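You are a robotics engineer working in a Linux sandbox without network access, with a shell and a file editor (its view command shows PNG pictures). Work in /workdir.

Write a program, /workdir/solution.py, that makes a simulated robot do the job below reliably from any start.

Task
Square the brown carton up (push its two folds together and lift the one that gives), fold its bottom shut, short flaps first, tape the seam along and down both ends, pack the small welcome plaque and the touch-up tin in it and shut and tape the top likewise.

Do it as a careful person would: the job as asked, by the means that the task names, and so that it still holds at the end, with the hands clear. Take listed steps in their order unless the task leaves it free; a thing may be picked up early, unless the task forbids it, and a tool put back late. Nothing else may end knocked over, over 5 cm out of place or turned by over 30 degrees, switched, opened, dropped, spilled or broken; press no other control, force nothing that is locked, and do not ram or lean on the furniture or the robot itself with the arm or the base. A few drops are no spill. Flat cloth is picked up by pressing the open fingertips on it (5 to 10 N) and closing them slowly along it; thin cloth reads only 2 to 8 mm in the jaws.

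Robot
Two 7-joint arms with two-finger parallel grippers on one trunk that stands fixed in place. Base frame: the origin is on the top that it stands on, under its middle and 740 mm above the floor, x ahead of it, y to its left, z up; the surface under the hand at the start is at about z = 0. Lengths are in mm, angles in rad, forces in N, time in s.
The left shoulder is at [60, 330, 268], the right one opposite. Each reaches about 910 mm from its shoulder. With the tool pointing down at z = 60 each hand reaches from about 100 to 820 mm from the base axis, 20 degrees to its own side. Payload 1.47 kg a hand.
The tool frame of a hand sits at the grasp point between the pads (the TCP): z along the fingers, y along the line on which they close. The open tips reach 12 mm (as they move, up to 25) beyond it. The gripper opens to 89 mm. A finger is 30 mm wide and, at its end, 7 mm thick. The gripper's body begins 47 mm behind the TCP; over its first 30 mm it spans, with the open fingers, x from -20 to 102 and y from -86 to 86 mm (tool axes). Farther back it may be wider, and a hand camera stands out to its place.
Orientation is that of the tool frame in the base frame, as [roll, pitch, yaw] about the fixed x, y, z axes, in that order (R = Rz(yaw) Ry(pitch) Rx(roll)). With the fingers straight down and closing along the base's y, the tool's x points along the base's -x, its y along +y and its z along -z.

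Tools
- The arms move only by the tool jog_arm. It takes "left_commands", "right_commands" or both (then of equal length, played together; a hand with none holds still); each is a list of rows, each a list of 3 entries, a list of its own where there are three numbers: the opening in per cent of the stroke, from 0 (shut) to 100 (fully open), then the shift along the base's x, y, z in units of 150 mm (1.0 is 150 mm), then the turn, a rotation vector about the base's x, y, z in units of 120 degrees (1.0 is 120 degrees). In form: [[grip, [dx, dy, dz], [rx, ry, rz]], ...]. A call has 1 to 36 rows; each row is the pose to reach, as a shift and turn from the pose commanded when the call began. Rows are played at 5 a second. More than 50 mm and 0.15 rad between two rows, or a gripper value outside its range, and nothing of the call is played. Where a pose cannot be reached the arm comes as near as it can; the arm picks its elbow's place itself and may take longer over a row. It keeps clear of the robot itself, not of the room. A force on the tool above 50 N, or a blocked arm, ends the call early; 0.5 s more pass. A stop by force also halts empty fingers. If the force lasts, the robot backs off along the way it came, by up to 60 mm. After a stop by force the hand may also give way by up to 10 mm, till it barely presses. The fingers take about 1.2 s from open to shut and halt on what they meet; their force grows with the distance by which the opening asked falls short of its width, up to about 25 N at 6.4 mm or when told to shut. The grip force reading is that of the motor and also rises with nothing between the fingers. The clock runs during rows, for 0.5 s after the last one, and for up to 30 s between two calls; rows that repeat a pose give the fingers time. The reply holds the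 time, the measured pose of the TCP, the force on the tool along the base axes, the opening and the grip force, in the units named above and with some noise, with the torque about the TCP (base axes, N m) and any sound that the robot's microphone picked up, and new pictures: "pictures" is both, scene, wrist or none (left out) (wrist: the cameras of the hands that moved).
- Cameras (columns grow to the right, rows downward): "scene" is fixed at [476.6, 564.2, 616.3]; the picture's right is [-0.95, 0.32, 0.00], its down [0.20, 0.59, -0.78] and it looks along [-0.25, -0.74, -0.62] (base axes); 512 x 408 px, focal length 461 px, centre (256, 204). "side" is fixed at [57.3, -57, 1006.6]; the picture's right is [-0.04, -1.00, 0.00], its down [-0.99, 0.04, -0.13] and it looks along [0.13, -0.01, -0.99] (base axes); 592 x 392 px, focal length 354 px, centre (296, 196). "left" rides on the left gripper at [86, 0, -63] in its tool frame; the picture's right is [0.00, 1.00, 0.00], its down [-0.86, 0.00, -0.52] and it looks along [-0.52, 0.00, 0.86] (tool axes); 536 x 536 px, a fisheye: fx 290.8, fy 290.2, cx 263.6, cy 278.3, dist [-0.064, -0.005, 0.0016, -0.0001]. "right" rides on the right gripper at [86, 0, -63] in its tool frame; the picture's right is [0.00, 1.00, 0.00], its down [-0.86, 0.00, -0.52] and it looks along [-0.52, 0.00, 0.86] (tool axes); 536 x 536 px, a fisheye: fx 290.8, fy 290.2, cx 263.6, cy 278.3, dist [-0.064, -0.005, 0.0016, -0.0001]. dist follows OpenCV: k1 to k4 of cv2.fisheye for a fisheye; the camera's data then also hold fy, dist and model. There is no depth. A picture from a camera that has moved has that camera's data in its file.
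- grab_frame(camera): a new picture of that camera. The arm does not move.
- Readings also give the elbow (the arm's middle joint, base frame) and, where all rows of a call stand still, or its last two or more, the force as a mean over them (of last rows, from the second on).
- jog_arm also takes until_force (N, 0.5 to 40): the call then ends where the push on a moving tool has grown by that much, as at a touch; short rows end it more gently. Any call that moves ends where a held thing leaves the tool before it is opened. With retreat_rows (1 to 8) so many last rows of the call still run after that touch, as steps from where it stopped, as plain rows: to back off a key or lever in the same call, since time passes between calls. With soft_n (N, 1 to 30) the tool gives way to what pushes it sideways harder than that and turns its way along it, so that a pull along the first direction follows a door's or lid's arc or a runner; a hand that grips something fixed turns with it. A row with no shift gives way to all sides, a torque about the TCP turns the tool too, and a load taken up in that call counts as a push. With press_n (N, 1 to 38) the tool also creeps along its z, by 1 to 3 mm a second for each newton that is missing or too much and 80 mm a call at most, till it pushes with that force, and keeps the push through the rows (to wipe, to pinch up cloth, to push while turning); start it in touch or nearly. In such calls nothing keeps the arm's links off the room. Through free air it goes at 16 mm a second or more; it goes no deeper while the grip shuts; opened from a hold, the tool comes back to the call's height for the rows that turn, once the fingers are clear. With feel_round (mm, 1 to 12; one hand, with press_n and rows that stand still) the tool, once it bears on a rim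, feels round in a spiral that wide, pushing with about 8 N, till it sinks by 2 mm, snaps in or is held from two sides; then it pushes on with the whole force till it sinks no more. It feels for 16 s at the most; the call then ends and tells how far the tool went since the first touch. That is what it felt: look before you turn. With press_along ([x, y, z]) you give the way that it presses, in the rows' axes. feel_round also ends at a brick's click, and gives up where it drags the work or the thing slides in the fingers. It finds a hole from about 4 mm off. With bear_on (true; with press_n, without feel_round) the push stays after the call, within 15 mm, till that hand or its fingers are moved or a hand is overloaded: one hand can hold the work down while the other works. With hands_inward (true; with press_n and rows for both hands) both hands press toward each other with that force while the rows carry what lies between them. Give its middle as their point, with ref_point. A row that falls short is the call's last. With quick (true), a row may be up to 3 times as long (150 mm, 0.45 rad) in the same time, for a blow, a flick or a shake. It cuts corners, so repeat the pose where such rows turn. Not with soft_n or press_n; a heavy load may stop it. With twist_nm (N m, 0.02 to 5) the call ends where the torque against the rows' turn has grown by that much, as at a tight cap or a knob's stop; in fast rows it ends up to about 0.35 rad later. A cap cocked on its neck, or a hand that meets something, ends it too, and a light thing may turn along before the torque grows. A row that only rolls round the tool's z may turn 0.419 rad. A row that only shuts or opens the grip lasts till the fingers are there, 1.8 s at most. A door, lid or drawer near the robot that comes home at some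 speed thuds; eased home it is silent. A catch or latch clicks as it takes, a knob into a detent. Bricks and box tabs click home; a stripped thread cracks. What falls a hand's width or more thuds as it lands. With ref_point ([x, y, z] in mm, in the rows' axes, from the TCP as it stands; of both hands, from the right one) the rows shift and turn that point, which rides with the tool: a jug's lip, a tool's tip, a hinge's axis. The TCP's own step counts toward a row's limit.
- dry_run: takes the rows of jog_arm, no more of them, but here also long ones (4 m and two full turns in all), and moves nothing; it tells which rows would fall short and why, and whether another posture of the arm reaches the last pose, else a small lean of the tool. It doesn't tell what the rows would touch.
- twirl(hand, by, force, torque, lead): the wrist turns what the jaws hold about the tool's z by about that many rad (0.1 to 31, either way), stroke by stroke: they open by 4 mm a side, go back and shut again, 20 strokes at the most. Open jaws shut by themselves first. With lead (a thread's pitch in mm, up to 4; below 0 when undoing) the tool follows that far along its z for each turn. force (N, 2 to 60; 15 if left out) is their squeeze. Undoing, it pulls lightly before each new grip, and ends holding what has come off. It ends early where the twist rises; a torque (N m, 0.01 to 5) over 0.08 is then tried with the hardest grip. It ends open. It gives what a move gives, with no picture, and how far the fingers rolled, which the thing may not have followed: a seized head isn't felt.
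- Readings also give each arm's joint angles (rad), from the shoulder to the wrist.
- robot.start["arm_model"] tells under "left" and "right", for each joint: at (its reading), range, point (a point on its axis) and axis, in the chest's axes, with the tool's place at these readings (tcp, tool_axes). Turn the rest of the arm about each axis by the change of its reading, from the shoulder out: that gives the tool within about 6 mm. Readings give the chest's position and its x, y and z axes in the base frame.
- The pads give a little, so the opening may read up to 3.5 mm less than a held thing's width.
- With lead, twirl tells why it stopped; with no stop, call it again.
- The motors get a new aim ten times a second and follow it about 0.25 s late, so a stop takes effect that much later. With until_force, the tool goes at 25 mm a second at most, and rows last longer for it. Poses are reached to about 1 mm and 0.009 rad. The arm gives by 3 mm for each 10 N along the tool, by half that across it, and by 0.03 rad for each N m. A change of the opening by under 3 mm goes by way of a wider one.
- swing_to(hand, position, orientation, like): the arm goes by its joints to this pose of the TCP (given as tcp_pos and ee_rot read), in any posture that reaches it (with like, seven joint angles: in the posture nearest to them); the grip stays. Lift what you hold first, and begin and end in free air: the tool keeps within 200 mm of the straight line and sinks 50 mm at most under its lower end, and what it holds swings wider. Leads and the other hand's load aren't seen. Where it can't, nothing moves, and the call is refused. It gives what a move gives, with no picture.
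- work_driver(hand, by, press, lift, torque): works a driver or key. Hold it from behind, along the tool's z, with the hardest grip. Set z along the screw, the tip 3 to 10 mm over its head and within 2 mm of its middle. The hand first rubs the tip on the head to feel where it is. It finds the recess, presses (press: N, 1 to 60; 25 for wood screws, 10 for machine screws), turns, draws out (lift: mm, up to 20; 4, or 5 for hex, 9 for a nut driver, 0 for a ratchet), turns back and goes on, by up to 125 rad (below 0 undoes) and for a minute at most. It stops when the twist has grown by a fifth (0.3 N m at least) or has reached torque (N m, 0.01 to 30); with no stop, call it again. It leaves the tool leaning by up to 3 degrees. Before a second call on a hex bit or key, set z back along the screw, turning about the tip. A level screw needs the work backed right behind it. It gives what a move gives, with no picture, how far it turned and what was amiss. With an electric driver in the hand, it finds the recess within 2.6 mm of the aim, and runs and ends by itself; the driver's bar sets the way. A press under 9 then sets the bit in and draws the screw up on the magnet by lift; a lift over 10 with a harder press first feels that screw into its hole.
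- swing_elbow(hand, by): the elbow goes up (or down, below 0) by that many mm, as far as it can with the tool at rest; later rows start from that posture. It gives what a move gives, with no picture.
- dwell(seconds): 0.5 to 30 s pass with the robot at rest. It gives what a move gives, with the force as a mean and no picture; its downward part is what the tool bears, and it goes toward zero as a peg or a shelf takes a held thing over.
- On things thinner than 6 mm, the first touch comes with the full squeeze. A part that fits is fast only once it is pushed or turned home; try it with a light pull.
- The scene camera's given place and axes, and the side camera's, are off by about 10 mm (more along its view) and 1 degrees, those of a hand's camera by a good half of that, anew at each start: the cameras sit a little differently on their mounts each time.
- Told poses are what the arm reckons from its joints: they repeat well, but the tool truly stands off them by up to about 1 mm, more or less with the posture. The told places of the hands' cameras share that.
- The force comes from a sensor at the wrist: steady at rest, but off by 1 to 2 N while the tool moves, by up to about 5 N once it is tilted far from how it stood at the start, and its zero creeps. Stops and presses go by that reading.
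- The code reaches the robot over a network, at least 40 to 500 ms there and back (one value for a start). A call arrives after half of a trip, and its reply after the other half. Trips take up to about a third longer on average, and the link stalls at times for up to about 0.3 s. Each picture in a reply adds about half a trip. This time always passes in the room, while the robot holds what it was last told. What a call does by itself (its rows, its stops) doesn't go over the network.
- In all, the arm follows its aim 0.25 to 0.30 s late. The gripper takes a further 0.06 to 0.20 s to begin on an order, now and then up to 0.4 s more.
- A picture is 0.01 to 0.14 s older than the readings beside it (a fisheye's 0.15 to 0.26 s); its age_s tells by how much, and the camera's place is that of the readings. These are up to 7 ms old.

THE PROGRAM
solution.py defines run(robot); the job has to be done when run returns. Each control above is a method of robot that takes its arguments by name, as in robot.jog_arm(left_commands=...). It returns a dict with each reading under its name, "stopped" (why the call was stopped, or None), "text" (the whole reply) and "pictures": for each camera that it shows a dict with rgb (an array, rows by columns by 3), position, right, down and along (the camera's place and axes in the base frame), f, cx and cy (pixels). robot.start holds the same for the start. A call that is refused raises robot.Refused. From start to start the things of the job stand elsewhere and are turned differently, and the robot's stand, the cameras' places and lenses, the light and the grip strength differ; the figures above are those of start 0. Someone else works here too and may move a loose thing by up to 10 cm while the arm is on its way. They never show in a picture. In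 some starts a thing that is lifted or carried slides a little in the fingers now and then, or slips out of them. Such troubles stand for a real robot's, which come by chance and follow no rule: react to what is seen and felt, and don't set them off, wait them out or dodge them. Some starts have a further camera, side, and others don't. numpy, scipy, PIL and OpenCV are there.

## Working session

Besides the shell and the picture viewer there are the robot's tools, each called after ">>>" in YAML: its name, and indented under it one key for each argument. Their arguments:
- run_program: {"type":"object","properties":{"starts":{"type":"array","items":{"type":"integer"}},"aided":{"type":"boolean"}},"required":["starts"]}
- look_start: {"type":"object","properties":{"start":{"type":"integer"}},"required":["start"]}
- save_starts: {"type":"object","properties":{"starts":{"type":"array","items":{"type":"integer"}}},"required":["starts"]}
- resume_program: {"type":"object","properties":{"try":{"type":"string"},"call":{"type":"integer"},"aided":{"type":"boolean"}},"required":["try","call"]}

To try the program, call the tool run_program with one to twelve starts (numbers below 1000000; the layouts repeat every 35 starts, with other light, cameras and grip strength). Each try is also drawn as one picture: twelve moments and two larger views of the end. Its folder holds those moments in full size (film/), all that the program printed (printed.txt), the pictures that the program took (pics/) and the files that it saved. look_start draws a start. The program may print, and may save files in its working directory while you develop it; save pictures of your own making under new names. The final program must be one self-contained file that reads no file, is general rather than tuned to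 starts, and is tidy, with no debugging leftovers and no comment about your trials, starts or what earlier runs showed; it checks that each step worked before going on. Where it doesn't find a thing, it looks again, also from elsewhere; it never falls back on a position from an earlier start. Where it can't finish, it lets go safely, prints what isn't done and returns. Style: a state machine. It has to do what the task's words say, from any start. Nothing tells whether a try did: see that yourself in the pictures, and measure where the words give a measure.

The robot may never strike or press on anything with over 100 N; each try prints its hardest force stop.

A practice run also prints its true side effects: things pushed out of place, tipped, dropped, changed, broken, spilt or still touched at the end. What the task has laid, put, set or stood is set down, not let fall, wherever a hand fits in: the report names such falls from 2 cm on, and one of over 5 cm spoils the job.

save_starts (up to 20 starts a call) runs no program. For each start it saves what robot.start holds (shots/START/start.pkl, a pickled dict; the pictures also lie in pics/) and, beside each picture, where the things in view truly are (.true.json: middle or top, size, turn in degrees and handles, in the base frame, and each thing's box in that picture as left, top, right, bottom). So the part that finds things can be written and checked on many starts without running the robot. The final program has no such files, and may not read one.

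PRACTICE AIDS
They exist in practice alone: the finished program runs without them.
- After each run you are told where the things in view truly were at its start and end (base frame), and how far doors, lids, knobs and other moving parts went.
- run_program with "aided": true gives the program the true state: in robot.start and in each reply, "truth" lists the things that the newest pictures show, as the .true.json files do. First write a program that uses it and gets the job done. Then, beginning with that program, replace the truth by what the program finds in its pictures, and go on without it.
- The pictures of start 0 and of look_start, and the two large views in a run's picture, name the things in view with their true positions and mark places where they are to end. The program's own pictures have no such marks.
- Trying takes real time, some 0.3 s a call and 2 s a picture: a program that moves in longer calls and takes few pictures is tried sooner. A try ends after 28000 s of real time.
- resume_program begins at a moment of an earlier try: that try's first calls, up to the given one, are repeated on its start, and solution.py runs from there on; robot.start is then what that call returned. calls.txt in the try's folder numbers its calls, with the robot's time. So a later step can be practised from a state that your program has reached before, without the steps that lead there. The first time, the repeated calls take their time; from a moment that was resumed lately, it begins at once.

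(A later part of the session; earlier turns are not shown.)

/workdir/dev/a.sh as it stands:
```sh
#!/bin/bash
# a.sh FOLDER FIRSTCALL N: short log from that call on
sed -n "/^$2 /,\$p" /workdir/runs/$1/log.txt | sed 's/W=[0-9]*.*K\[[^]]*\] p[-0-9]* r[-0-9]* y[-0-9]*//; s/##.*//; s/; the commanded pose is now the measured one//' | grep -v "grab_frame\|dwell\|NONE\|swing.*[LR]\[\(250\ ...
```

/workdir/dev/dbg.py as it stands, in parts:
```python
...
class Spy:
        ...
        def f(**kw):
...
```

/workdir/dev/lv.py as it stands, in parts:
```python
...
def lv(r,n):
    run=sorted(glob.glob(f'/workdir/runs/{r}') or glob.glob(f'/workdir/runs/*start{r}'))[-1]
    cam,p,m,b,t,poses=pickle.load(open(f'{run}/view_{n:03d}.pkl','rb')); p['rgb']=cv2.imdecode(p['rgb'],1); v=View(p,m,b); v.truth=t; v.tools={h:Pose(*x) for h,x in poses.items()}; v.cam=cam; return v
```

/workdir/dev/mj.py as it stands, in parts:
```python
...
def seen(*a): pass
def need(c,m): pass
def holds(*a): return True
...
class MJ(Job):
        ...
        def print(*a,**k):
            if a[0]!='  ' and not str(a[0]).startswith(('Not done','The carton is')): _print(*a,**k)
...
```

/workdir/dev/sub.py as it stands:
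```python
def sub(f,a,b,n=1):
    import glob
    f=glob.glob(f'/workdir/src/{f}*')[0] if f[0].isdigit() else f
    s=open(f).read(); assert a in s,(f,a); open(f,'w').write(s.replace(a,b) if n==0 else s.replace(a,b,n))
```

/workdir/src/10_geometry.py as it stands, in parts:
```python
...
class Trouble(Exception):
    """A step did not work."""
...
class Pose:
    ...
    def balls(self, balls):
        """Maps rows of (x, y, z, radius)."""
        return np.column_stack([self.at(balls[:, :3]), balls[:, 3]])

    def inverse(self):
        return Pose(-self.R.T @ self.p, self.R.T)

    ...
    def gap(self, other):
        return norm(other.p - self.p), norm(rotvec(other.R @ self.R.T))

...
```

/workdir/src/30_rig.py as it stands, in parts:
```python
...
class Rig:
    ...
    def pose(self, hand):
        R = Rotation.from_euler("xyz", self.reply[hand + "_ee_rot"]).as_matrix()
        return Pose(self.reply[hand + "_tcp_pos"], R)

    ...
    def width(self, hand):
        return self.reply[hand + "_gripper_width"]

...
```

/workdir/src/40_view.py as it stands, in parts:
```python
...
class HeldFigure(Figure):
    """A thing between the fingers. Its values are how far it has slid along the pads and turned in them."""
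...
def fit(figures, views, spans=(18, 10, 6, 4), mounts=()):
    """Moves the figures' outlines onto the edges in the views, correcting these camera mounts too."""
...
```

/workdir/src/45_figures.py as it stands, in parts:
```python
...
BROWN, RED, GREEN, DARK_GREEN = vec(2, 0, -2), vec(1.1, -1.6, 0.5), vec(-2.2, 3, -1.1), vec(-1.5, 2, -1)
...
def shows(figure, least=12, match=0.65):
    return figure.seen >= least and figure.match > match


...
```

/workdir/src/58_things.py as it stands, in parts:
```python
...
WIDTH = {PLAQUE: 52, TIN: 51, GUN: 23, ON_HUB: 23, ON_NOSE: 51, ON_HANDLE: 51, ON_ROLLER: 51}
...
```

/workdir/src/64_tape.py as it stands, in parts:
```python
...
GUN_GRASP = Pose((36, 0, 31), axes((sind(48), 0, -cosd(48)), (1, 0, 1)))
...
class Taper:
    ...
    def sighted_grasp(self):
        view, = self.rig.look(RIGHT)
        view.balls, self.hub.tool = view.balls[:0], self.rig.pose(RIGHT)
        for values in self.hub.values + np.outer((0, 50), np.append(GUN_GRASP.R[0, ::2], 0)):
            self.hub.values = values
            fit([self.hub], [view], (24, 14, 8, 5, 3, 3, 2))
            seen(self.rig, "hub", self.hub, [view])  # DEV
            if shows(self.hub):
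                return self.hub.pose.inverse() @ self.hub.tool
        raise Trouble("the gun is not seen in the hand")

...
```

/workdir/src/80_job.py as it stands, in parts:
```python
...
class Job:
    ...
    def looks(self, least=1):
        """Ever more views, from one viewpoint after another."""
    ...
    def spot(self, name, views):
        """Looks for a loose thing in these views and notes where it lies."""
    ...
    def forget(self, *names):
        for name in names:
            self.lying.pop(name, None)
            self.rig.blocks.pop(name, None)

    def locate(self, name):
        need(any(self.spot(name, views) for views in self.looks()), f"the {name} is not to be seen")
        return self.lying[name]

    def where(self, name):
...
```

```bash
cd /workdir; ls runs/077_start10 runs/077_start10/film; ls runs/077_start10/pics | sed -n 1,200p | tr '\n' ' '; sed -n '/^214 /,/^246 /p' runs/077_start10/log.txt | cut -c1-260; dev/a.sh 077_start8 440 60
```

```text
runs/077_start10:
calls.txt
film
film.png
log.txt
pics
printed.txt
see_016_cart.jpg
see_016_plaq.jpg
see_016_tape.jpg
see_016_tin.jpg
see_020_plaq.jpg
see_034_tin.jpg
see_048_cart.jpg
see_063_cart.jpg
see_086_box.jpg
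see_107_box.jpg
see_120_box.jpg
see_149_box.jpg
see_165_box.jpg
see_170_tape.jpg
see_175_hub.jpg
see_191_hub.jpg
see_194_hub.jpg
see_206_box.jpg
see_220_hub.jpg
see_238_tape.jpg
see_243_tape.jpg
see_248_tape.jpg
see_253_tape.jpg
see_268_tape.jpg
see_273_tape.jpg
see_278_tape.jpg
see_283_tape.jpg
see_298_tape.jpg
see_303_tape.jpg
see_308_tape.jpg
see_313_tape.jpg
see_328_tape.jpg
see_333_tape.jpg
see_338_tape.jpg
see_343_tape.jpg
see_358_tape.jpg
see_363_tape.jpg
see_368_tape.jpg
see_373_tape.jpg
see_388_tape.jpg
see_393_tape.jpg
see_398_tape.jpg
see_403_tape.jpg
solution.py
view_005.pkl
view_006.pkl
view_010.pkl
view_011.pkl
view_015.pkl
view_016.pkl
view_020.pkl
view_034.pkl
view_047.pkl
view_048.pkl
view_053.pkl
view_054.pkl
view_062.pkl
view_063.pkl
view_068.pkl
view_069.pkl
view_085.pkl
view_086.pkl
view_106.pkl
view_107.pkl
view_119.pkl
view_120.pkl
view_148.pkl
view_149.pkl
view_164.pkl
view_165.pkl
view_170.pkl
view_175.pkl
view_191.pkl
view_194.pkl
view_206.pkl
view_220.pkl
view_227.pkl
view_228.pkl
view_232.pkl
view_233.pkl
view_237.pkl
view_238.pkl
view_242.pkl
view_243.pkl
view_247.pkl
view_248.pkl
view_252.pkl
view_253.pkl
view_257.pkl
view_258.pkl
view_262.pkl
view_263.pkl
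view_267.pkl
view_268.pkl
view_272.pkl
view_273.pkl
view_277.pkl
view_278.pkl
view_282.pkl
view_283.pkl
view_287.pkl
view_288.pkl
view_292.pkl
view_293.pkl
view_297.pkl
view_298.pkl
view_302.pkl
view_303.pkl
view_307.pkl
view_308.pkl
view_312.pkl
view_313.pkl
view_317.pkl
view_318.pkl
view_322.pkl
view_323.pkl
view_327.pkl
view_328.pkl
view_332.pkl
view_333.pkl
view_337.pkl
view_338.pkl
view_342.pkl
view_343.pkl
view_347.pkl
view_348.pkl
view_352.pkl
view_353.pkl
view_357.pkl
view_358.pkl
view_362.pkl
view_363.pkl
view_367.pkl
view_368.pkl
view_372.pkl
view_373.pkl
view_377.pkl
view_378.pkl
view_382.pkl
view_383.pkl
view_387.pkl
view_388.pkl
view_392.pkl
view_393.pkl
view_397.pkl
view_398.pkl
view_402.pkl
view_403.pkl

runs/077_start10/film:
00_0s.png
01_42s.png
02_78s.png
03_117s.png
04_167s.png
05_238s.png
06_341s.png
07_485s.png
08_691s.png
09_832s.png
10_1034s.png
11_1200s.png
000_left.json 000_left.png 000_right.json 000_right.png 000_scene.json 000_scene.png 000_side.json 000_side.png 007_left.json 007_left.png 008_right.json 008_right.png 013_left.json 013_left.png 014_right.json 014_right.png 020_left.json 020_left.png 021_right.json 021_right.png 027_left.json 027_left.png 045_left.json 045_left.png 063_left.json 063_left.png 064_right.json 064_right.png 070_left.json 070_left.png 071_right.json 071_right.png 080_left.json 080_left.png 081_right.json 081_right.png 088_left.json 088_left.png 089_right.json 089_right.png 108_left.json 108_left.png 109_right.json 109_right.png 133_left.json 133_left.png 134_right.json 134_right.png 148_left.json 148_left.png 149_right.json 149_right.png 181_left.json 181_left.png 182_right.json 182_right.png 198_left.json 198_left.png 199_right.json 199_right.png 205_right.json 205_right.png 210_right.json 210_right.png 227_right.json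 227_right.png 231_right.json 231_right.png 244_left.json 244_left.png 259_right.json 259_right.png 266_left.json 266_left.png 267_right.json 267_right.png 272_left.json 272_left.png 273_right.json 273_right.png 277_left.json 277_left.png 278_right.json 278_right.png 283_left.json 283_left.png 284_right.json 284_right.png 289_left.json 289_left.png 290_right.json 290_right.png 295_left.json 295_left.png 296_right.json 296_right.png 301_left.json 301_left.png 302_right.json 302_right.png 306_left.json 306_left.png 307_right.json 307_right.png 311_left.json 311_left.png 312_right.json 312_right.png 317_left.json 317_left.png 318_right.json 318_right.png 323_left.json 323_left.png 324_right.json 324_right.png 329_left.json 329_left.png 330_right.json 330_right.png 334_left.json 334_left.png 335_right.json 335_right.png 340_left.json 340_left.png 341_right.json 341_right.png 345_left.json 345_left.png 346_right.json 346_right.png 351_left.json 351_left.png 352_right.json 352_right.png 356_left.json 356_left.png 357_right.json 357_right.png 362_left.json 362_left.png 363_right.json 363_right.png 367_left.json 367_left.png 368_right.json 368_right.png 372_left.json 372_left.png 373_right.json 373_right.png 378_left.json 378_left.png 379_right.json 379_right.png 383_left.json 383_left.png 384_right.json 384_right.png 389_left.json 389_left.png 390_right.json 390_right.png 394_left.json 394_left.png 395_right.json 395_right.png 400_left.json 400_left.png 401_right.json 401_right.png 405_left.json 405_left.png 406_right.json 406_right.png 410_left.json 410_left.png 411_right.json 411_right.png 415_left.json 415_left.png 416_right.json 416_right.png 421_left.json 421_left.png 422_right.json 422_right.png 426_left.json 426_left.png 427_right.json 427_right.png 432_left.json 432_left.png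 433_right.json 433_right.png 437_left.json 437_left.png 438_right.json 438_right.png 214 swing 396.3 L[135,3,216] F[0.4,12.1,24.3] w0 R[211,-173,456] F[-0.2,-0.2,-4.0] w22 W=90 bB=90 fB=90 lB=90 rB=90 K[207,-37,136] p90 r-0 y-2  ## [2.0, -0.935, -0.387, 2.978, -1.333, 0.918, -1.471] [0.449, -0.464, -0.218, 1.958, 0.572, 2.201, 0.323] [-0.13, -
DROP 214 [ 210. -173.  456.]
215 jog_a 397.5 L[135,3,215] F[-0.5,11.6,24.4] w0 R[211,-173,457] F[-0.2,0.2,-3.2] w40 W=90 bB=90 fB=90 lB=90 rB=90 K[207,-37,136] p90 r0 y-2  ## [1.998, -0.937, -0.389, 2.979, -1.335, 0.916, -1.471] [0.447, -0.466, -0.216, 1.955, 0.569, 2.201, 0.326] [-0.18, 
216 dwell 399.1 L[135,3,215] F[-0.6,11.6,24.1] w0 W=90 bB=90 fB=90 lB=90 rB=90 K[207,-37,136] p90 r0 y-2  ## [1.998, -0.937, -0.389, 2.979, -1.335, 0.916, -1.471] [-0.17, -0.19, -0.1]
217 jog_a 400.3 L[135,3,215] F[-0.6,11.4,24.0] w0 R[211,-174,457] F[-0.1,-1.6,1.5] w36 W=90 bB=90 fB=90 lB=90 rB=90 K[207,-37,136] p90 r0 y-2  ## [1.998, -0.937, -0.389, 2.979, -1.335, 0.916, -1.471] [0.447, -0.459, -0.209, 1.943, 0.557, 2.208, 0.34] [-0.16, -
218 swing 401.4 L[135,3,215] F[-2.4,11.0,23.6] w0 R[208,-139,455] F[2.4,-4.5,26.7] w41 W=90 bB=90 fB=90 lB=90 rB=90 K[206,-37,136] p90 r0 y-2  ## [2.0, -0.937, -0.389, 2.979, -1.333, 0.915, -1.471] [0.695, -0.452, -0.297, 1.946, 0.569, 2.105, 0.496] [-0.22, -0
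219 dwell 402.4 L[135,3,215] F[-2.5,11.1,23.7] w0 R[208,-139,455] F[2.3,-4.5,26.4] w41 W=90 bB=90 fB=90 lB=90 rB=90 K[206,-37,136] p90 r0 y-2  ## [2.0, -0.939, -0.389, 2.979, -1.333, 0.915, -1.471] [0.695, -0.454, -0.297, 1.95, 0.571, 2.103, 0.494] [-0.2, -0.1
220 grab_frame right 
SEE hub [ 2. -4. -1.] match 0.00/88 1 
SEE hub [36. 33. -1.] match 0.00/65 1 
TROUBLE the gun is not seen in the hand
221 jog_a 404.1 L[124,18,234] F[-0.2,2.4,-0.6] w0 R[207,-139,454] F[0.3,-4.3,26.7] w41 W=90 bB=90 fB=90 lB=90 rB=90 K[205,-37,136] p90 r0 y-2  ## [2.026, -1.047, -0.302, 2.983, -1.182, 1.018, -1.567] [0.693, -0.454, -0.297, 1.951, 0.574, 2.103, 0.496] [-0.29, 
222 jog_a 407.0 L[124,18,290] F[-0.5,2.7,-0.5] w0 R[207,-139,454] F[0.3,-4.2,26.6] w41 W=90 bB=90 fB=90 lB=90 rB=90 K[205,-37,136] p90 r0 y-2  ## [2.066, -1.091, -0.239, 2.861, -1.051, 1.141, -1.691] [0.693, -0.456, -0.297, 1.953, 0.574, 2.103, 0.496] [-0.3, -
STATE right_gun
223 swing 410.5 L[183,130,422] F[0.0,-1.8,1.1] w0 R[207,-139,454] F[0.2,-4.0,26.5] w41 W=90 bB=90 fB=90 lB=90 rB=90 K[205,-37,136] p90 r0 y-2  ## [1.276, -0.314, -0.3, 1.787, 0.087, 2.201, 0.339] [0.693, -0.456, -0.298, 1.953, 0.576, 2.103, 0.494] [0.2, -0.04,
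224 swing 413.3 L[260,150,400] F[-0.4,1.2,0.1] w0 R[207,-139,454] F[0.2,-3.9,26.6] w41 W=90 bB=90 fB=90 lB=90 rB=90 K[205,-37,136] p90 r0 y-2  ## [0.733, -0.885, -0.164, 2.325, 0.187, 1.47, 2.189] [0.693, -0.456, -0.298, 1.955, 0.576, 2.103, 0.494] [-0.15, -0.
225 swing 416.7 R[260,-150,400] F[0.0,0.1,0.3] w22 W=90 bB=90 fB=90 lB=90 rB=90 K[192,-17,137] p90 r0 y1  !! heard: rip, snap, rip, snap, rip, snap ## [0.354, -0.857, 0.033, 2.306, 0.38, 1.548, 1.963] [0.02, 0.09, 0.01]
226 dwell 417.8 L[260,150,400] F[-0.2,0.9,0.1] w0 R[260,-150,400] F[0.0,0.1,0.3] w22 W=90 bB=90 fB=90 lB=90 rB=90 K[192,-17,137] p90 r0 y1  ## [0.735, -0.885, -0.164, 2.325, 0.187, 1.47, 2.187] [0.354, -0.857, 0.033, 2.306, 0.38, 1.546, 1.963] [-0.1, -0.02, 0.
227 grab_frame left 
228 grab_frame right 
229 swing 420.5 L[250,230,340] F[0.0,0.9,-0.3] w0 W=90 bB=90 fB=90 lB=90 rB=90 K[192,-17,137] p90 r0 y1  ## [0.885, -1.07, -0.143, 2.506, -0.248, 1.58, 0.792] [-0.11, 0.01, -0.02]
230 swing 423.0 R[250,-230,340] F[0.0,0.8,0.9] w22 W=90 bB=90 fB=90 lB=90 rB=90 K[192,-17,137] p90 r0 y1  ## [0.55, -1.047, 0.023, 2.513, -0.072, 1.539, 0.557] [-0.16, 0.38, -0.02]
231 dwell 424.0 L[250,230,341] F[-0.3,0.8,-0.0] w0 R[250,-230,340] F[-0.2,0.2,0.6] w22 W=90 bB=90 fB=90 lB=90 rB=90 K[192,-17,137] p90 r0 y1  ## [0.885, -1.07, -0.141, 2.506, -0.246, 1.58, 0.794] [0.55, -1.047, 0.021, 2.512, -0.073, 1.539, 0.557] [-0.09, 0.0, 
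232 grab_frame left 
233 grab_frame right 
234 swing 428.9 L[330,200,330] F[-0.3,0.2,0.0] w0 W=90 bB=90 fB=90 lB=90 rB=90 K[192,-17,137] p90 r0 y1  ## [0.771, -0.635, -0.23, 2.293, -0.134, 1.47, -2.539] [-0.01, -0.03, 0.0]
235 swing 433.3 R[330,-200,330] F[0.1,0.3,0.2] w22 W=90 bB=90 fB=90 lB=90 rB=90 K[135,-29,137] p90 r-0 y-21  ## [0.766, -0.639, -0.225, 2.297, -0.134, 1.466, -2.543] [0.07, -0.26, -0.01]
236 dwell 434.3 L[330,200,330] F[-0.2,0.1,0.0] w0 R[330,-200,330] F[-0.4,0.0,0.3] w22 W=90 bB=90 fB=90 lB=90 rB=90 K[135,-29,137] p90 r-0 y-21  ## [0.771, -0.637, -0.23, 2.293, -0.136, 1.47, -2.538] [0.766, -0.639, -0.223, 2.297, -0.134, 1.466, -2.541] [-0.03,
237 grab_frame left 
238 grab_frame right 
SEE tape gun NONE 6 true [ 320. -199.    0.]
SEE tape gun on its nose NONE 6 true [ 320. -199.    0.]
SEE tape gun on its handle NONE 6 true [ 320. -199.    0.]
SEE tape gun on its roller NONE 6 true [ 320. -199.    0.]
SEE tape gun on its hub NONE 6 true [ 320. -199.    0.]
239 swing 456.2 L[250,460,331] F[0.0,0.6,0.4] w0 W=90 bB=89 fB=89 lB=90 rB=90 K[136,-29,137] p90 r-0 y-21  ## [-0.574, -1.005, -0.08, 2.527, 0.035, 1.475, -0.623] [-0.06, 0.04, -0.01]
240 swing 459.4 R[250,-460,330] F[0.0,0.1,0.3] w22 W=90 bB=89 rB=90 K[136,-29,137] p90 r0 y-21  ## [-0.569, -0.993, -0.079, 2.52, 0.026, 1.482, -0.616] [-0.1, 0.37, 0.0]
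241 dwell 460.4 L[250,460,331] F[-0.2,0.6,-0.1] w0 R[250,-460,330] F[-0.1,0.1,0.4] w22 W=90 bB=89 rB=90 K[136,-29,137] p90 r0 y-21  ## [-0.572, -1.005, -0.08, 2.527, 0.033, 1.475, -0.625] [-0.567, -0.993, -0.079, 2.52, 0.026, 1.482, -0.616] [-0.11, -0.02, -0.0
242 grab_frame left 
243 grab_frame right 
SEE tape gun NONE 8 true [ 265. -460.    0.]
SEE tape gun on its nose NONE 8 true [ 265. -460.    0.]
SEE tape gun on its handle NONE 8 true [ 265. -460.    0.]
SEE tape gun on its roller NONE 8 true [ 265. -460.    0.]
SEE tape gun on its hub NONE 8 true [ 265. -460.    0.]
244 swing 485.5 L[199,110,380] F[-0.3,0.5,-0.1] w0 W=90 bB=89 fB=89 lB=90 rB=90 K[136,-30,137] p90 r-0 y-21  ## [-0.044, -1.101, 0.552, 2.246, 0.442, 1.721, 0.384] [-0.05, -0.03, -0.02]
245 swing 487.6 R[199,-110,381] F[-0.1,0.3,0.4] w22 W=90 bB=89 fB=89 lB=90 rB=90 K[136,-30,137] p90 r-0 y-21  ## [-0.047, -1.089, 0.553, 2.238, 0.442, 1.73, 0.38] [-0.12, 0.35, -0.01]
246 dwell 488.7 L[200,110,381] F[-0.1,0.8,0.0] w0 R[200,-110,380] F[-0.1,0.3,0.3] w22 W=90 bB=89 fB=89 lB=90 rB=90 K[136,-30,137] p90 r-0 y-21  ## [-0.045, -1.1, 0.55, 2.246, 0.443, 1.721, 0.382] [-0.049, -1.087, 0.552, 2.239, 0.442, 1.73, 0.379] [-0.11, -0.01
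440 jog_a 925.3 L[207,48,121] F[-3.2,-0.8,16.6] w91   
441 swing 928.2 L[208,47,121] F[-2.8,-1.6,16.3] w91 R[159,-382,318] F[-1.7,-0.5,-2.9] w22   
442 swing 929.9 L[208,47,121] F[-3.5,-1.3,16.7] w91 R[272,-342,432] F[-0.7,-0.8,-2.1] w22   
DROP 442 [ 272. -342.  432.]
443 jog_a 931.3 L[208,47,121] F[-2.9,-1.0,16.6] w91 R[271,-341,432] F[-1.1,-1.0,-2.2] w41   
445 jog_a 935.7 L[208,47,121] F[-2.9,-1.1,16.6] w91 R[271,-341,432] F[-1.1,-1.0,1.7] w22   
446 swing 936.9 L[208,47,121] F[-2.7,-1.1,16.5] w91 R[290,-326,444] F[-1.2,-1.0,-2.5] w22   
447 swing 939.1 L[208,47,121] F[-2.7,-1.0,16.6] w91 R[205,-147,379] F[0.2,-1.7,-2.8] w22   
SEE hub [ 22.   5. -34.] match 0.63/57 1 
SEE hub [ 14.  31. -32.] match 0.78/49 1 
SLID [   1.05   -0.   -120.36] (np.float64(35.59312220374058), np.float64(0.5511888412376288))
TROUBLE the gun has slid far in the fingers
SEE hub [ 12.  38. -32.] match 0.83/46 1 
SLID [ 7.06 -0.   -1.19] (np.float64(42.575237274929414), np.float64(0.5376946656005415))
452 jog_a 944.6 L[211,65,148] F[-1.0,-0.5,2.7] w89   !! stopped in row 4 (left hand): the held thing left the tool 
453 jog_a 945.6 L[211,65,148] F[-1.0,-0.4,2.5] w89   
454 jog_a 951.6 L[210,66,278] F[-0.2,-0.2,0.1] w88   
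STATE tack
455 swing 964.9 R[202,-230,437] F[-0.1,-1.8,-2.4] w22   
456 swing 967.4 R[-55,-251,411] F[0.1,-0.1,-6.2] w22   
457 swing 969.9 R[-166,-271,336] F[0.0,1.0,-8.0] w22   
458 swing 971.3 R[-220,-312,298] F[0.2,1.8,-9.0] w22   
459 swing 973.0 R[-259,-404,260] F[0.0,1.9,-8.9] w22   
460 swing 974.4 R[-182,-397,202] F[-0.5,1.8,-8.3] w22   
461 swing 976.9 R[52,-565,133] F[-4.1,1.3,-2.8] w22   
462 jog_a 978.1 R[47,-568,107] F[-12.0,1.8,14.3] w22   
463 jog_a 979.4 R[44,-569,106] F[-4.0,0.9,-1.2] w22   !! stopped in row 2 (right hand): touch 
464 jog_a 981.1 R[43,-569,100] F[-4.6,0.3,-1.1] w22   !! stopped in row 4 (right hand): touch 
465 jog_a 983.4 R[43,-569,101] F[-2.0,1.0,-1.1] w43   !! heard: thud 
466 jog_a 986.0 R[47,-569,198] F[-1.4,1.0,-0.7] w43   
467 swing 989.3 L[237,104,339] F[-0.5,-0.2,0.0] w88   
469 swing 996.0 R[-38,-558,230] F[-1.2,1.7,-2.4] w43   
470 swing 997.4 R[-133,-498,264] F[-0.4,1.8,-4.4] w43   
471 swing 999.5 R[-212,-337,329] F[0.3,0.0,-2.8] w43   
472 swing 1003.1 R[-167,-128,460] F[-1.5,0.0,0.9] w43   
473 swing 1005.0 R[30,-196,319] F[-1.7,0.5,0.6] w43   
474 swing 1007.5 R[261,-150,400] F[-1.7,-0.3,1.6] w43   
SEE box [206. -25.  -2.   0.  86.  86.  52.  52.] match 0.95/328 2 err [-1.1 -0. ] -0.1
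478 jog_a 1011.3 R[260,-150,400] F[-1.6,-0.3,1.4] w48   
479 swing 1014.2 R[230,-514,265] F[-1.4,0.8,-0.8] w48   
480 swing 1017.3 R[96,-560,131] F[-1.7,1.1,-0.2] w48   
483 swing 1022.9 R[218,-525,266] F[-1.5,0.8,-0.9] w48   
504 swing 1070.7 R[199,-110,380] F[-1.6,0.5,-0.2] w48   
509 swing 1084.2 R[329,-400,330] F[-1.3,0.2,-0.1] w48   
TROUBLE the tape gun is not to be seen
STATE tack
SEE box [206. -25.  -2.  -0.  86.  86.  53.  53.] match 0.95/328 2 err [-1.  -0.2] -0.0
518 jog_a 1098.5 R[260,-150,400] F[-1.5,-0.5,1.6] w48   
519 swing 1101.3 R[213,-529,265] F[-1.5,0.7,-0.6] w48   
520 swing 1104.2 R[96,-560,131] F[-1.7,1.0,0.0] w48   
523 swing 1110.1 R[217,-525,264] F[-1.5,0.6,-0.8] w48   
529 swing 1121.7 R[250,-231,340] F[-1.7,0.5,0.2] w48   
543 swing 1155.3 L[199,110,380] F[-0.1,0.4,0.5] w88   
544 swing 1157.7 R[199,-110,379] F[-1.7,0.5,-0.3] w48   
TROUBLE the tape gun is not to be seen
STATE tack
SEE box [206. -24.  -2.   0.  86.  86.  53.  53.] match 0.96/328 2 err [-1.1  0.1] 0.0
558 jog_a 1187.2 R[260,-150,400] F[-1.5,-0.5,1.7] w48   
559 swing 1190.2 R[213,-529,265] F[-1.6,0.6,-0.7] w48   
560 swing 1193.0 R[96,-560,131] F[-1.8,0.6,0.1] w48   
```

```bash
cd /workdir; cat src/66_pack.py; grep -n "holds(" src/*.py; cat dev/full.py; python3 -c "
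from PIL import Image
a=[Image.open(f'runs/077_start8/'+f) for f in sorted(__import__('os').listdir('runs/077_start8')) if f.startswith('see_4') and 'hub' in f][-2:]
import glob
print([x.size for x in a]); W=sum(x.size[0] for x in a); im=Image.new('RGB',(W,a[0].size[1])); x=0
for i in a: im.paste(i,(x,0)); x+=i.size[0]
im.save('/tmp/a.png')"
```

```text
# ---------------------------------------------------------------- packing

FLOOR = -44.5                   # height of the carton's floor over its middle
FLOOR_GRID = np.stack(np.meshgrid(range(-76, 77, CELL), range(-112, 113, CELL), [FLOOR + 15]), -1)[:, :, 0]
FOOTPRINT = {PLAQUE: 9000, TIN: 2000}


def floor_cover(rig, hand, box):
    """Looks into the open carton; tells for each place of the floor's grid whether something lies on it."""
    poses = [box @ Pose((FLOOR + 235) * Z, axes(-Z, side * Y)) for side in (1, -1)]
    rig.travel(hand, *[[pose] for pose in sorted(poses, key=lambda pose: pose.gap(rig.aim[hand])[1])])
    view, = rig.look(hand)
    brown = view.tint(BROWN, view.pixels(box.at(FLOOR_GRID)))
    np.save(f"floor_{rig.robot.n:03d}.npy", brown)  # DEV
    return ndimage.gaussian_filter(brown, 1.5) < np.percentile(brown, 70) - 0.45


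def set_inside(rig, hand, name, box, grasp, x):
    """Sets the held thing on the floor of the open carton; tells whether it got there."""
    def target(side):
        return box @ Pose((x, -8 * side, FLOOR + grasp.p[2]), axes(-Z, side * Y))

    side = (1, -1)[rig.travel(hand, *[[target(side).shifted(215 * Z), target(side)] for side in (1, -1)],
                              ignore=[CARTON])]
    need(holds(rig, hand, name), f"the {name} has slipped out of the hand")
    inside = lower(rig, hand, target(side), 205) < 15
    need(holds(rig, hand, name), f"the {name} has slipped out of the hand")
    if inside:
        let_go(rig, hand, name, 9)
    rig.move(hand, target(side).shifted(215 * Z), step=20)
    return inside


def push_plaque_aside(rig, hand, box):
    """Slides the plaque to the wall at the carton's -x, which frees the middle of the floor."""
    def finger(side, x, lean, height):
        return box @ placed(turn(Y, lean) @ axes(-Z, side * Y), (0, 0, 24.2), (x, -8 * side, FLOOR + height))

    def course(side):
        return [finger(side, 47, -16, 215), finger(side, 47, -16, 7), finger(side, -17, 5, 7),
                finger(side, -10, 5, 12), finger(side, -8, 5, 215)]

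    rig.set_grip(hand, 0)
    poses = course((1, -1)[rig.travel(hand, course(1), course(-1), ignore=[CARTON])])
    down = rig.move(hand, poses[1], until_force=5)
    rig.move(hand, *(poses[2:4] if down else poses[:1]), step=6)
    rig.move(hand, poses[4], step=20)
    need(down, "the finger does not get down beside the plaque")


src/40_view.py:30:    def holds(self, pixels):
src/40_view.py:38:        return self.holds(self.pixels(points)) & (miss > self.balls[:, 3] ** 2).all(-1)
src/40_view.py:119:    fall = -14 * ndimage.gaussian_filter1d(view.tint(colour, probes), 4, order=1) * view.holds(probes)
src/58_things.py:40:def holds(rig, hand, name):
src/58_things.py:50:        if holds(rig, hand, name):
src/58_things.py:61:    need(holds(rig, hand, name), f"the {name} has slipped out of the hand")
src/58_things.py:84:    need(holds(rig, hand, name), f"the {name} has slipped out of the hand")
src/58_things.py:86:    need(holds(rig, hand, name), f"the {name} has slipped out of the hand")
src/64_tape.py:87:            need(holds(self.rig, RIGHT, GUN), "the gun has slipped out of the hand")
src/66_pack.py:25:    need(holds(rig, hand, name), f"the {name} has slipped out of the hand")
src/66_pack.py:27:    need(holds(rig, hand, name), f"the {name} has slipped out of the hand")
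src/80_job.py:115:            if hand in self.held and not holds(rig, hand, self.held[hand][0]):
def draw(v,figs):
    im=np.clip(np.exp(v.light)-6,0,255); im=(255*(im/255)**.7).astype(np.uint8).copy()
    for f in figs:
        W,n=f.outline(v); px=v.pixels(W@f.corners(f.values)); o,ok=find_edges(v,f.colour,px,n,4)
        for p,g in zip(px,ok&(abs(o)<2)): cv2.circle(im,tuple(np.round(p).astype(int).tolist()),1,(0,255,0) if g else (255,0,255),-1)
    return im
TRUE={PLAQUE:'small welcome plaque',TIN:'touch-up tin',GUN:'red tape gun'}
def seen(rig,name,f,views):
    r={'truth':list({t['name']:t for v in views for t in getattr(v,'truth',None) or []}.values())}; e=''
    try:
        if name=='box': T=true_box(r)
        elif name==CARTON: K,_=true_K(r); T=Pose.flat(*K.at((0,85,0))[:2],K.yaw)
        else: t=thing(r,TRUE[name]); T=Pose.flat(*(t['handles'][0] if 'handles' in t else t['centre'])[:2],t['yaw'])
        e=f'err {(f.pose.p-T.p)[:2].round(1)} {0 if name==TIN else wrap(f.pose.yaw-T.yaw,180):.1f}' if f else f'true {T.p}'
    except Exception: pass
    log('SEE',name,*((f.values.round(0),f'match {f.match:.2f}/{f.seen}') if f else ['NONE']),len(views),e)
    cv2.imwrite(f'see_{rig.robot.n:03d}_{name[:4]}.jpg',np.hstack([draw(v,[f] if f else []) for v in views[-2:]])[...,::-1])
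_picture=Rig.picture
def picture(s,camera):
    v=_picture(s,camera); v.truth=s.robot.last.get('truth'); p=dict(s.robot.last['pictures'][camera]); p['rgb']=cv2.imencode('.png',np.asarray(p['rgb'],np.uint8))[1]
    pickle.dump((camera,p,v.mount.copy(),v.balls,v.truth,{h:(s.pose(h).p,s.pose(h).R) for h in HANDS}),open(f'view_{s.robot.n:03d}.pkl','wb')); return v
Rig.picture=picture
def run(robot):
    import traceback
    try: Job(Spy(robot)).run()
    except Exception: print(traceback.format_exc()[-900:]); log(traceback.format_exc())
[(536, 536), (536, 536)]
```

View /tmp/a.png

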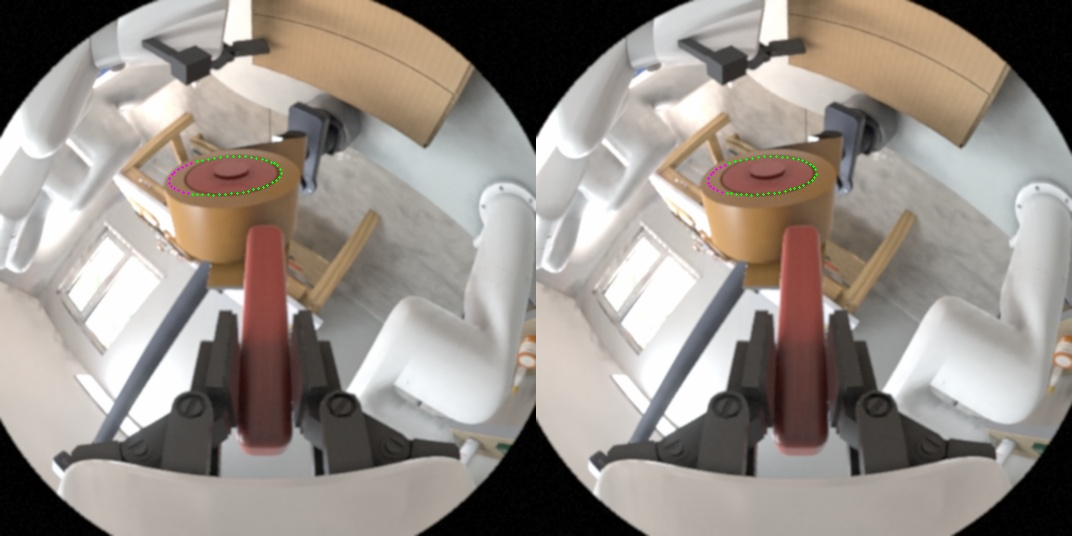

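```bash
cd /workdir; sed -n 60,197p src/40_view.py; grep -n "class HeldFigure" -A22 src/45_figures.py; grep -n "def hub_parts" -A6 src/45_figures.py; ls runs/077_start8/view_4[45]*; cat dev/lv.py
```

```text
    def __init__(self, colour, build, pose=Pose(), values=(), doubt=()):
        self.colour, self.build = colour, build
        self.values, self.doubt = vec(*pose.p[:2], pose.yaw, *values), vec(40, 40, 15, *doubt)
        self.match = self.seen = 0.0

    def placement(self, values):
        return Pose.flat(*values[:3])

    @property
    def pose(self):
        return self.placement(self.values)

    def corners(self, values):
        return self.placement(values).at(np.vstack(self.build(*values[3:])))

    def outline(self, view):
        """Visible points of the outline as weights of the corners, and their normals in the picture,
        a pixel long or, close by, as long as a mm and a half."""
        corners = self.corners(self.values)
        rays = (corners - view.pose.p) @ axes(corners.mean(0) - view.pose.p, view.pose.R[:, 0])
        flat = (300 * rays[:, :2] / np.maximum(rays[:, 2:], 1)).astype(np.float32)
        firsts = np.cumsum([0] + [len(part) for part in self.build(*self.values[3:])])
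        rims = [first + cv2.convexHull(flat[first:last], returnPoints=False)[:, 0]
                for first, last in zip(firsts, firsts[1:])]
        weights, tangents, pick = [], [], np.eye(len(corners))
        for rim in rims:
            for a, b in zip(rim, np.roll(rim, -1)):
                count = int(norm(flat[b] - flat[a]) / 6 + 0.8)
                for share in (np.arange(count) + 0.5) / max(count, 1):
                    weight = pick[a] + share * (pick[b] - pick[a])
                    x, y, depth = weight @ rays
                    beside = 300 * vec(x, y) / depth + 3 * unit(flat[b] - flat[a])[::-1] * (1, -1)
                    if all(cv2.pointPolygonTest(flat[other], beside, True) < -2 for other in rims):
                        weights.append(weight)
                        tangents.append(unit(corners[b] - corners[a]))
        weights = np.reshape(weights, (-1, len(corners)))
        points = weights @ corners
        shown = view.sees(points)
        ahead = view.pixels(points + np.reshape(tangents, (-1, 3))) - view.pixels(points)
        normals = unit(ahead)[:, ::-1] * (1, -1) * np.maximum(1, 450 / norm(points - view.pose.p))[:, None]
        return weights[shown], normals[shown]


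class HeldFigure(Figure):
    """A thing between the fingers. Its values are how far it has slid along the pads and turned in them."""

    def __init__(self, colour, build, grasp):
        super().__init__(colour, build)
        self.tool, self.grasp, self.doubt = Pose(), grasp, vec(15, 15, 20)

    def placement(self, values):
        return self.tool @ Pose((values[0], 0, values[1]), turn(Y, values[2])) @ self.grasp.inverse()


def find_edges(view, colour, pixels, normals, span):
    """How far along each normal the colour ends, and whether it does."""
    steps = np.arange(-span - 4, span + 4.1, 0.25)
    probes = pixels[:, None] + steps[:, None] * normals[:, None]
    fall = -14 * ndimage.gaussian_filter1d(view.tint(colour, probes), 4, order=1) * view.holds(probes)
    peak = (fall == ndimage.maximum_filter1d(fall, 9)) & (fall > 0.25) & (np.abs(steps) <= span)
    best = (peak * np.minimum(fall, 0.7) * np.exp(-0.7 * (steps / span) ** 2)).argmax(1)
    return steps[best], peak.any(1)


def fit(figures, views, spans=(18, 10, 6, 4), mounts=()):
    """Moves the figures' outlines onto the edges in the views, correcting these camera mounts too."""
    unknowns = [(figure.values, figure.values.copy(), figure.doubt) for figure in figures]
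    unknowns += [(mount, np.zeros(6), MOUNT_DOUBT) for mount in mounts]

    def outline_pixels():
        corners = {figure: figure.corners(figure.values) for figure in figures}
        return [view.pixels(weights @ corners[figure]) for figure, view, weights, _ in outlines]

    for span in spans:
        outlines = [(figure, view, *figure.outline(view)) for figure in figures for view in views]
        pixels = outline_pixels()
        offsets, found = map(np.concatenate, zip(*[find_edges(view, figure.colour, some, normals, span)
                                                   for (figure, view, _, normals), some in zip(outlines, pixels)]))
        pixels, normals, slopes = np.vstack(pixels), np.vstack([outline[3] for outline in outlines]), []
        for values, _, doubt in unknowns:
            for nudge in np.diag(doubt / 100):
                values += nudge
                slopes.append(100 * ((np.vstack(outline_pixels()) - pixels) * normals).sum(1) / norm(normals) ** 2)
                values -= nudge
        slopes, left = np.array(slopes), offsets
        strain = np.concatenate([(values - expected) / doubt for values, expected, doubt in unknowns])
        for scale in np.geomspace(span, span / 5, 6):
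            trust = 0.3 * found / (1 + (left / scale) ** 2)
            step = np.linalg.solve(slopes * trust @ slopes.T + np.eye(len(slopes)), slopes * trust @ offsets - strain)
            left = offsets - step @ slopes
        for values, _, doubt in unknowns:
            values += step[:len(values)] * doubt
            step = step[len(values):]
    for figure in figures:
        own = np.concatenate([np.full(len(weights), other is figure) for other, _, weights, _ in outlines])
        figure.seen = own.sum()
        figure.match = (own & found & (np.abs(left) < 2)).sum() / max(own.sum(), 1)


CELL = 4
GROUND = np.stack(np.meshgrid(np.arange(-360, 700, CELL), np.arange(-780, 780, CELL), [0], indexing="ij"), -1)[:, :, 0]


def likeness(part, colour, views, yaws):
    """For each yaw and place, how well a part stands out there in the views laid over each other on its level."""
    points = GROUND + (part[:, 2].max() + part[:, 2].mean()) / 2 * Z
    shown = sights = np.zeros(points.shape[:2])
    for view in views:
        seen, tint = view.sees(points), view.tint(colour, view.pixels(points))
        if seen.any():
            shown, sights = shown + seen * np.clip(tint - np.median(tint[seen]), 0, 1), sights + seen
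    shown = np.float32(shown / (sights + 0.5))
    half, scores = int(norm(part[:, :2]).max() / CELL) + 8, []
    for yaw in yaws:
        inside = np.zeros((2 * half + 1,) * 2, np.float32)
        cells = np.round((part @ turn(Z, yaw).T)[:, 1::-1] / CELL + half).astype(np.int32)
        cv2.fillConvexPoly(inside, cv2.convexHull(cells), 1)
        around = np.float32(np.abs(ndimage.distance_transform_edt(1 - inside) - 3.5) < 2)
        scores.append(cv2.filter2D(shown, -1, inside / inside.sum() - around / around.sum()))
    return scores


def search(figure, views, yaws, taken, count=5):
    """The likeliest poses of a thing on the table."""
    scores = np.mean([likeness(part, figure.colour, views, yaws) for part in figure.build()], 0)
    best, poses = np.max(scores, 0), []
    for block in taken:
        best[block.distance(GROUND) < 15] = 0
    for _ in range(count):
        cell = np.unravel_index(best.argmax(), best.shape)
        if best[cell] > 0.12:
            poses.append(Pose.flat(*GROUND[cell][:2], yaws[np.argmax([score[cell] for score in scores])]))
            poses[-1].score = best[cell]  # DEV
        best[norm(GROUND - GROUND[cell]) < 60] = 0
    return poses


29:def hub_parts():
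30-    return [disc(*REEL[:2], 52.7, 36.6)]
31-
32-
33-def gun_parts():
34-    """The handle and the reel's hub."""
35-    return [cuboid((-58, -9.5, 14), (65, 9, 42))] + hub_parts()
runs/077_start8/view_449.pkl
runs/077_start8/view_451.pkl
exec(open('/workdir/dev/off.py').read())
import pickle; sys.path.insert(0,'/workdir/dev')
from mont import *
exec(open('/workdir/dev/full.py').read().split('TRUE=')[0])
def lv(r,n):
    run=sorted(glob.glob(f'/workdir/runs/{r}') or glob.glob(f'/workdir/runs/*start{r}'))[-1]
    cam,p,m,b,t,poses=pickle.load(open(f'{run}/view_{n:03d}.pkl','rb')); p['rgb']=cv2.imdecode(p['rgb'],1); v=View(p,m,b); v.truth=t; v.tools={h:Pose(*x) for h,x in poses.items()}; v.cam=cam; return v
```

```bash
cd /workdir; export OMP_NUM_THREADS=1; cat > /tmp/t.py <<'E'
exec(open('/workdir/dev/lv.py').read())
v=lv('077_start8',449); v.balls=v.balls[:0]
for sl in (0,25,50,75,100):
  for dz in (0,):
    h=HeldFigure(RED,hub_parts,GUN_GRASP); h.tool=v.tools[RIGHT]
    h.values=sl*np.append(GUN_GRASP.R[0,::2],0)
    fit([h],[v],(24,14,8,5,3,3,2)); g=h.pose.inverse()@h.tool
    print(sl,h.values.round(1),round(h.match,2),h.seen,g.p.round(),g.gap(GUN_GRASP))
E
python3 /tmp/t.py; grep -n "def shows" -A4 src/45_figures.py; grep -h "SEE hub" runs/07*/log.txt runs/06*/log.txt | awk '{print $(NF-1)}' | cut -d/ -f1 | sort | uniq -c
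```

```text
0 [ 19.5  11.4 -33.7] 0.69 55 [22. -0. 13.] (np.float64(22.59009465724978), np.float64(0.5882560296732023))
25 [ 15.7  24.1 -32.7] 0.73 49 [10. -0. 19.] (np.float64(28.78879856040398), np.float64(0.5712364448827425))
50 [ 10.6  41.1 -31.3] 0.85 46 [-6.  0. 28.] (np.float64(42.498670882183966), np.float64(0.545890122619847))
75 [50.2 55.7  0. ] 0.0 54 [-39.   0.  31.] (np.float64(75.00000000000006), np.float64(4.827313252449797e-17))
100 [66.9 74.3  0. ] 0.0 49 [-64.  -0.  31.] (np.float64(100.0), np.float64(4.827313252449797e-17))
73:def shows(figure, least=12, match=0.65):
74-    return figure.seen >= least and figure.match > match
75-
76-
77-def recognise(name, pose, views):
      3 0.00
      1 0.02
      1 0.03
      1 0.21
      1 0.41
      1 0.63
      1 0.78
      1 0.83
      1 0.97
    297 1.00
```

```bash
cd /workdir; export OMP_NUM_THREADS=1; cat > /tmp/t.py <<'E'
exec(open('/workdir/dev/lv.py').read())
v=lv('077_start8',449); v.balls=v.balls[:0]
for sl in (0,50):
    h=HeldFigure(RED,hub_parts,GUN_GRASP); h.tool=v.tools[RIGHT]
    h.values=sl*np.append(GUN_GRASP.R[0,::2],0)
    for k in range(6):
        fit([h],[v],(24,14,8,5,3,3,2)); g=h.pose.inverse()@h.tool
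        print(sl,h.values.round(1),round(h.match,2),h.seen,g.p.round(),g.gap(GUN_GRASP))
E
python3 /tmp/t.py; sed -n 73,121p src/45_figures.py
```

```text
0 [ 19.5  11.4 -33.7] 0.69 55 [22. -0. 13.] (np.float64(22.59009465724978), np.float64(0.5882560296732023))
0 [ 19.2  14.6 -33.9] 0.72 53 [19.  0. 14.] (np.float64(24.125160955963306), np.float64(0.5919044508869616))
0 [ 18.3  17.4 -33.6] 0.71 51 [16.  0. 15.] (np.float64(25.292670035335533), np.float64(0.587030324429404))
0 [ 17.2  20.6 -33.3] 0.71 49 [13.  0. 17.] (np.float64(26.817434743432035), np.float64(0.5809129165671388))
0 [ 16.1  24.1 -33. ] 0.73 49 [10.  0. 19.] (np.float64(28.97745748827961), np.float64(0.575952287796391))
0 [ 14.9  27.8 -32.6] 0.73 49 [ 6. -0. 21.] (np.float64(31.55339201544477), np.float64(0.5683403046733787))
50 [ 10.6  41.1 -31.3] 0.85 46 [-6.  0. 28.] (np.float64(42.498670882183966), np.float64(0.545890122619847))
50 [  5.1  56.5 -29.4] 0.93 45 [-20.  -0.  38.] (np.float64(56.7718786575842), np.float64(0.513883004189402))
50 [  0.5  69.1 -27.8] 1.0 45 [-31.   0.  47.] (np.float64(69.07169535024084), np.float64(0.48456951722208436))
50 [ -0.8  72.3 -27.2] 1.0 45 [-34.   0.  50.] (np.float64(72.27136892119007), np.float64(0.47548873996921087))
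50 [ -0.9  72.6 -27.2] 1.0 45 [-34.   0.  51.] (np.float64(72.64456557641283), np.float64(0.47407805440272677))
50 [ -1.1  72.9 -27.1] 1.0 45 [-34.   0.  51.] (np.float64(72.89200242099531), np.float64(0.4729241534530589))
def shows(figure, least=12, match=0.65):
    return figure.seen >= least and figure.match > match


def recognise(name, pose, views):
    """The thing's figure fitted near this pose, or None."""
    figure = Figure(*LOOKS[name][:2], pose)
    fit([figure], views)
    return figure if shows(figure, 8 if name == TIN else 25, 0.57 if name in STANCES else 0.65) else None


def find(name, views, taken):
    """The thing's figure wherever it lies on the table outside the blocks, or None."""
    colour, parts, yaws = LOOKS[name]
    for pose in search(Figure(GREEN if name == PLAQUE else colour, parts), views, yaws, taken):
        figure = recognise(name, pose, views)
        if figure and name == CARTON:
            turned = figure.pose @ Pose.flat(0, -170, 180)
            if slot_depth(turned, views) > slot_depth(figure.pose, views):
                figure = recognise(name, turned, views)
        if figure:
            return figure
    return None


def excess(colour, points, beside, views):
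    """For each point, how much more of the colour it has than the places beside it; nan if unseen."""
    total = count = 0
    for view in views:
        trio = points + np.multiply.outer((0, 1, -1), beside)[:, None]
        seen, (here, *others) = view.sees(trio).all(0), view.tint(colour, view.pixels(trio))
        total, count = total + seen * (here - np.mean(others, 0)), count + seen
    return np.where(count, total / np.maximum(count, 1), np.nan)


def slot_depth(flat, views):
    """How dark the slots between the upper flaps are where this pose has them."""
    slots = vec(-120, -100, -80, -60, 60, 80, 100, 120)[:, None] * X
    return max(np.nansum(excess(-GREY, flat.at(slots + (0, y, 12)), 12 * flat.R[:, 1], views))
               for y in range(-55, -44, 2))


def tape_share(box, views, ys, zs):
    """The share of these places round the carton's seam that is seen to bear tape."""
    places = box.at([(x, y, z) for x in (-9, 9) for y in ys for z in zs])
    tint = excess(ORANGE, places, 48 * box.R[:, 0], views)
    return (tint > 0.3).sum() / max(np.isfinite(tint).sum(), 1)
```

```bash
cd /workdir; cat > /tmp/e.py <<'E'
exec(open('dev/sub.py').read())
sub('64','''            fit([self.hub], [view], (24, 14, 8, 5, 3, 3, 2))
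            seen(self.rig, "hub", self.hub, [view])  # DEV
            if shows(self.hub):
                return self.hub.pose.inverse() @ self.hub.tool
''','''            for match in (0.95, 0.95, 0.95, 0.8):
                fit([self.hub], [view], (24, 14, 8, 5, 3, 3, 2))
                seen(self.rig, "hub", self.hub, [view])  # DEV
                if shows(self.hub, match=match):
                    return self.hub.pose.inverse() @ self.hub.tool
''')
sub('64','''need(holds(self.rig, RIGHT, GUN), "the gun has slipped out of the hand")''','''check_hold(self.rig, RIGHT, GUN)''')
sub('58','''def holds(rig, hand, name):
    return abs(rig.width(hand) - WIDTH[name]) < 6
''','''def holds(rig, hand):
    return rig.width(hand) > 10


def check_hold(rig, hand, name):
    need(holds(rig, hand), f"the {name} has slipped out of the hand")
''')
sub('58','''        if holds(rig, hand, name):
            return
''','''        if abs(rig.width(hand) - WIDTH[name]) < 6:
            return
''')
import re,glob
for f in glob.glob('src/58*')+glob.glob('src/66*'):
    s=open(f).read().replace('need(holds(rig, hand, name), f"the {name} has slipped out of the hand")','check_hold(rig, hand, name)'); open(f,'w').write(s)
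sub('80','not holds(rig, hand, self.held[hand][0])','not holds(rig, hand)')
sub('80','''        need(any(self.spot(name, views) for views in self.looks()), f"the {name} is not to be seen")
        return self.lying[name]
''','''        if any(self.spot(name, views) for views in self.looks()):
            return self.lying[name]
        self.forget(name)
        raise Trouble(f"the {name} is not to be seen")
''')
E
python3 /tmp/e.py; grep -n "lying\[" src/80_job.py; grep -n "holds" dev/*.py | head
```

```text
132:                self.put(hand, self.gun_home if name == GUN else self.lying[name])
154:        figure = (name in self.lying and recognise(name, self.lying[name], views)) or find(name, views, taken)
161:        self.lying[name] = pose
171:            return self.lying[name]
179:        figure = recognise(name, self.lying[name], self.rig.look(*hands))
180:        return figure and self.lying[name].gap(figure.pose)[0] < 8
234:            elif pose.gap(self.lying[name])[0] < 12:
238:        pose = min(alike(name, self.lying[name]), key=lambda one: one.gap(pose)[1])
288:        last, middle = self.lying[name], Pose(TOP[name] * (-1, -1, 0))
300:            if (self.held or stop.gap(self.lying[name])[0] > 60) and any(any(self.to_take(hand, name, stop, grasps)) for hand, grasps in useful.items())), 16))
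367:            del self.held[hand], self.lying[name]
396:        flat = self.lying[CARTON]
420:        flat = self.lying[CARTON]
426:        flat, self.retry = self.lying[CARTON], self.centre_carton
dev/inj.py:8:def holds(rig,hand,name):
dev/mj.py:5:def holds(*a): return True
dev/p1.py:13:        P=GROUND[::2,::2].reshape(-1,3); px=v.pixels(P); bad=v.holds(px)&~v.sees(P)
```

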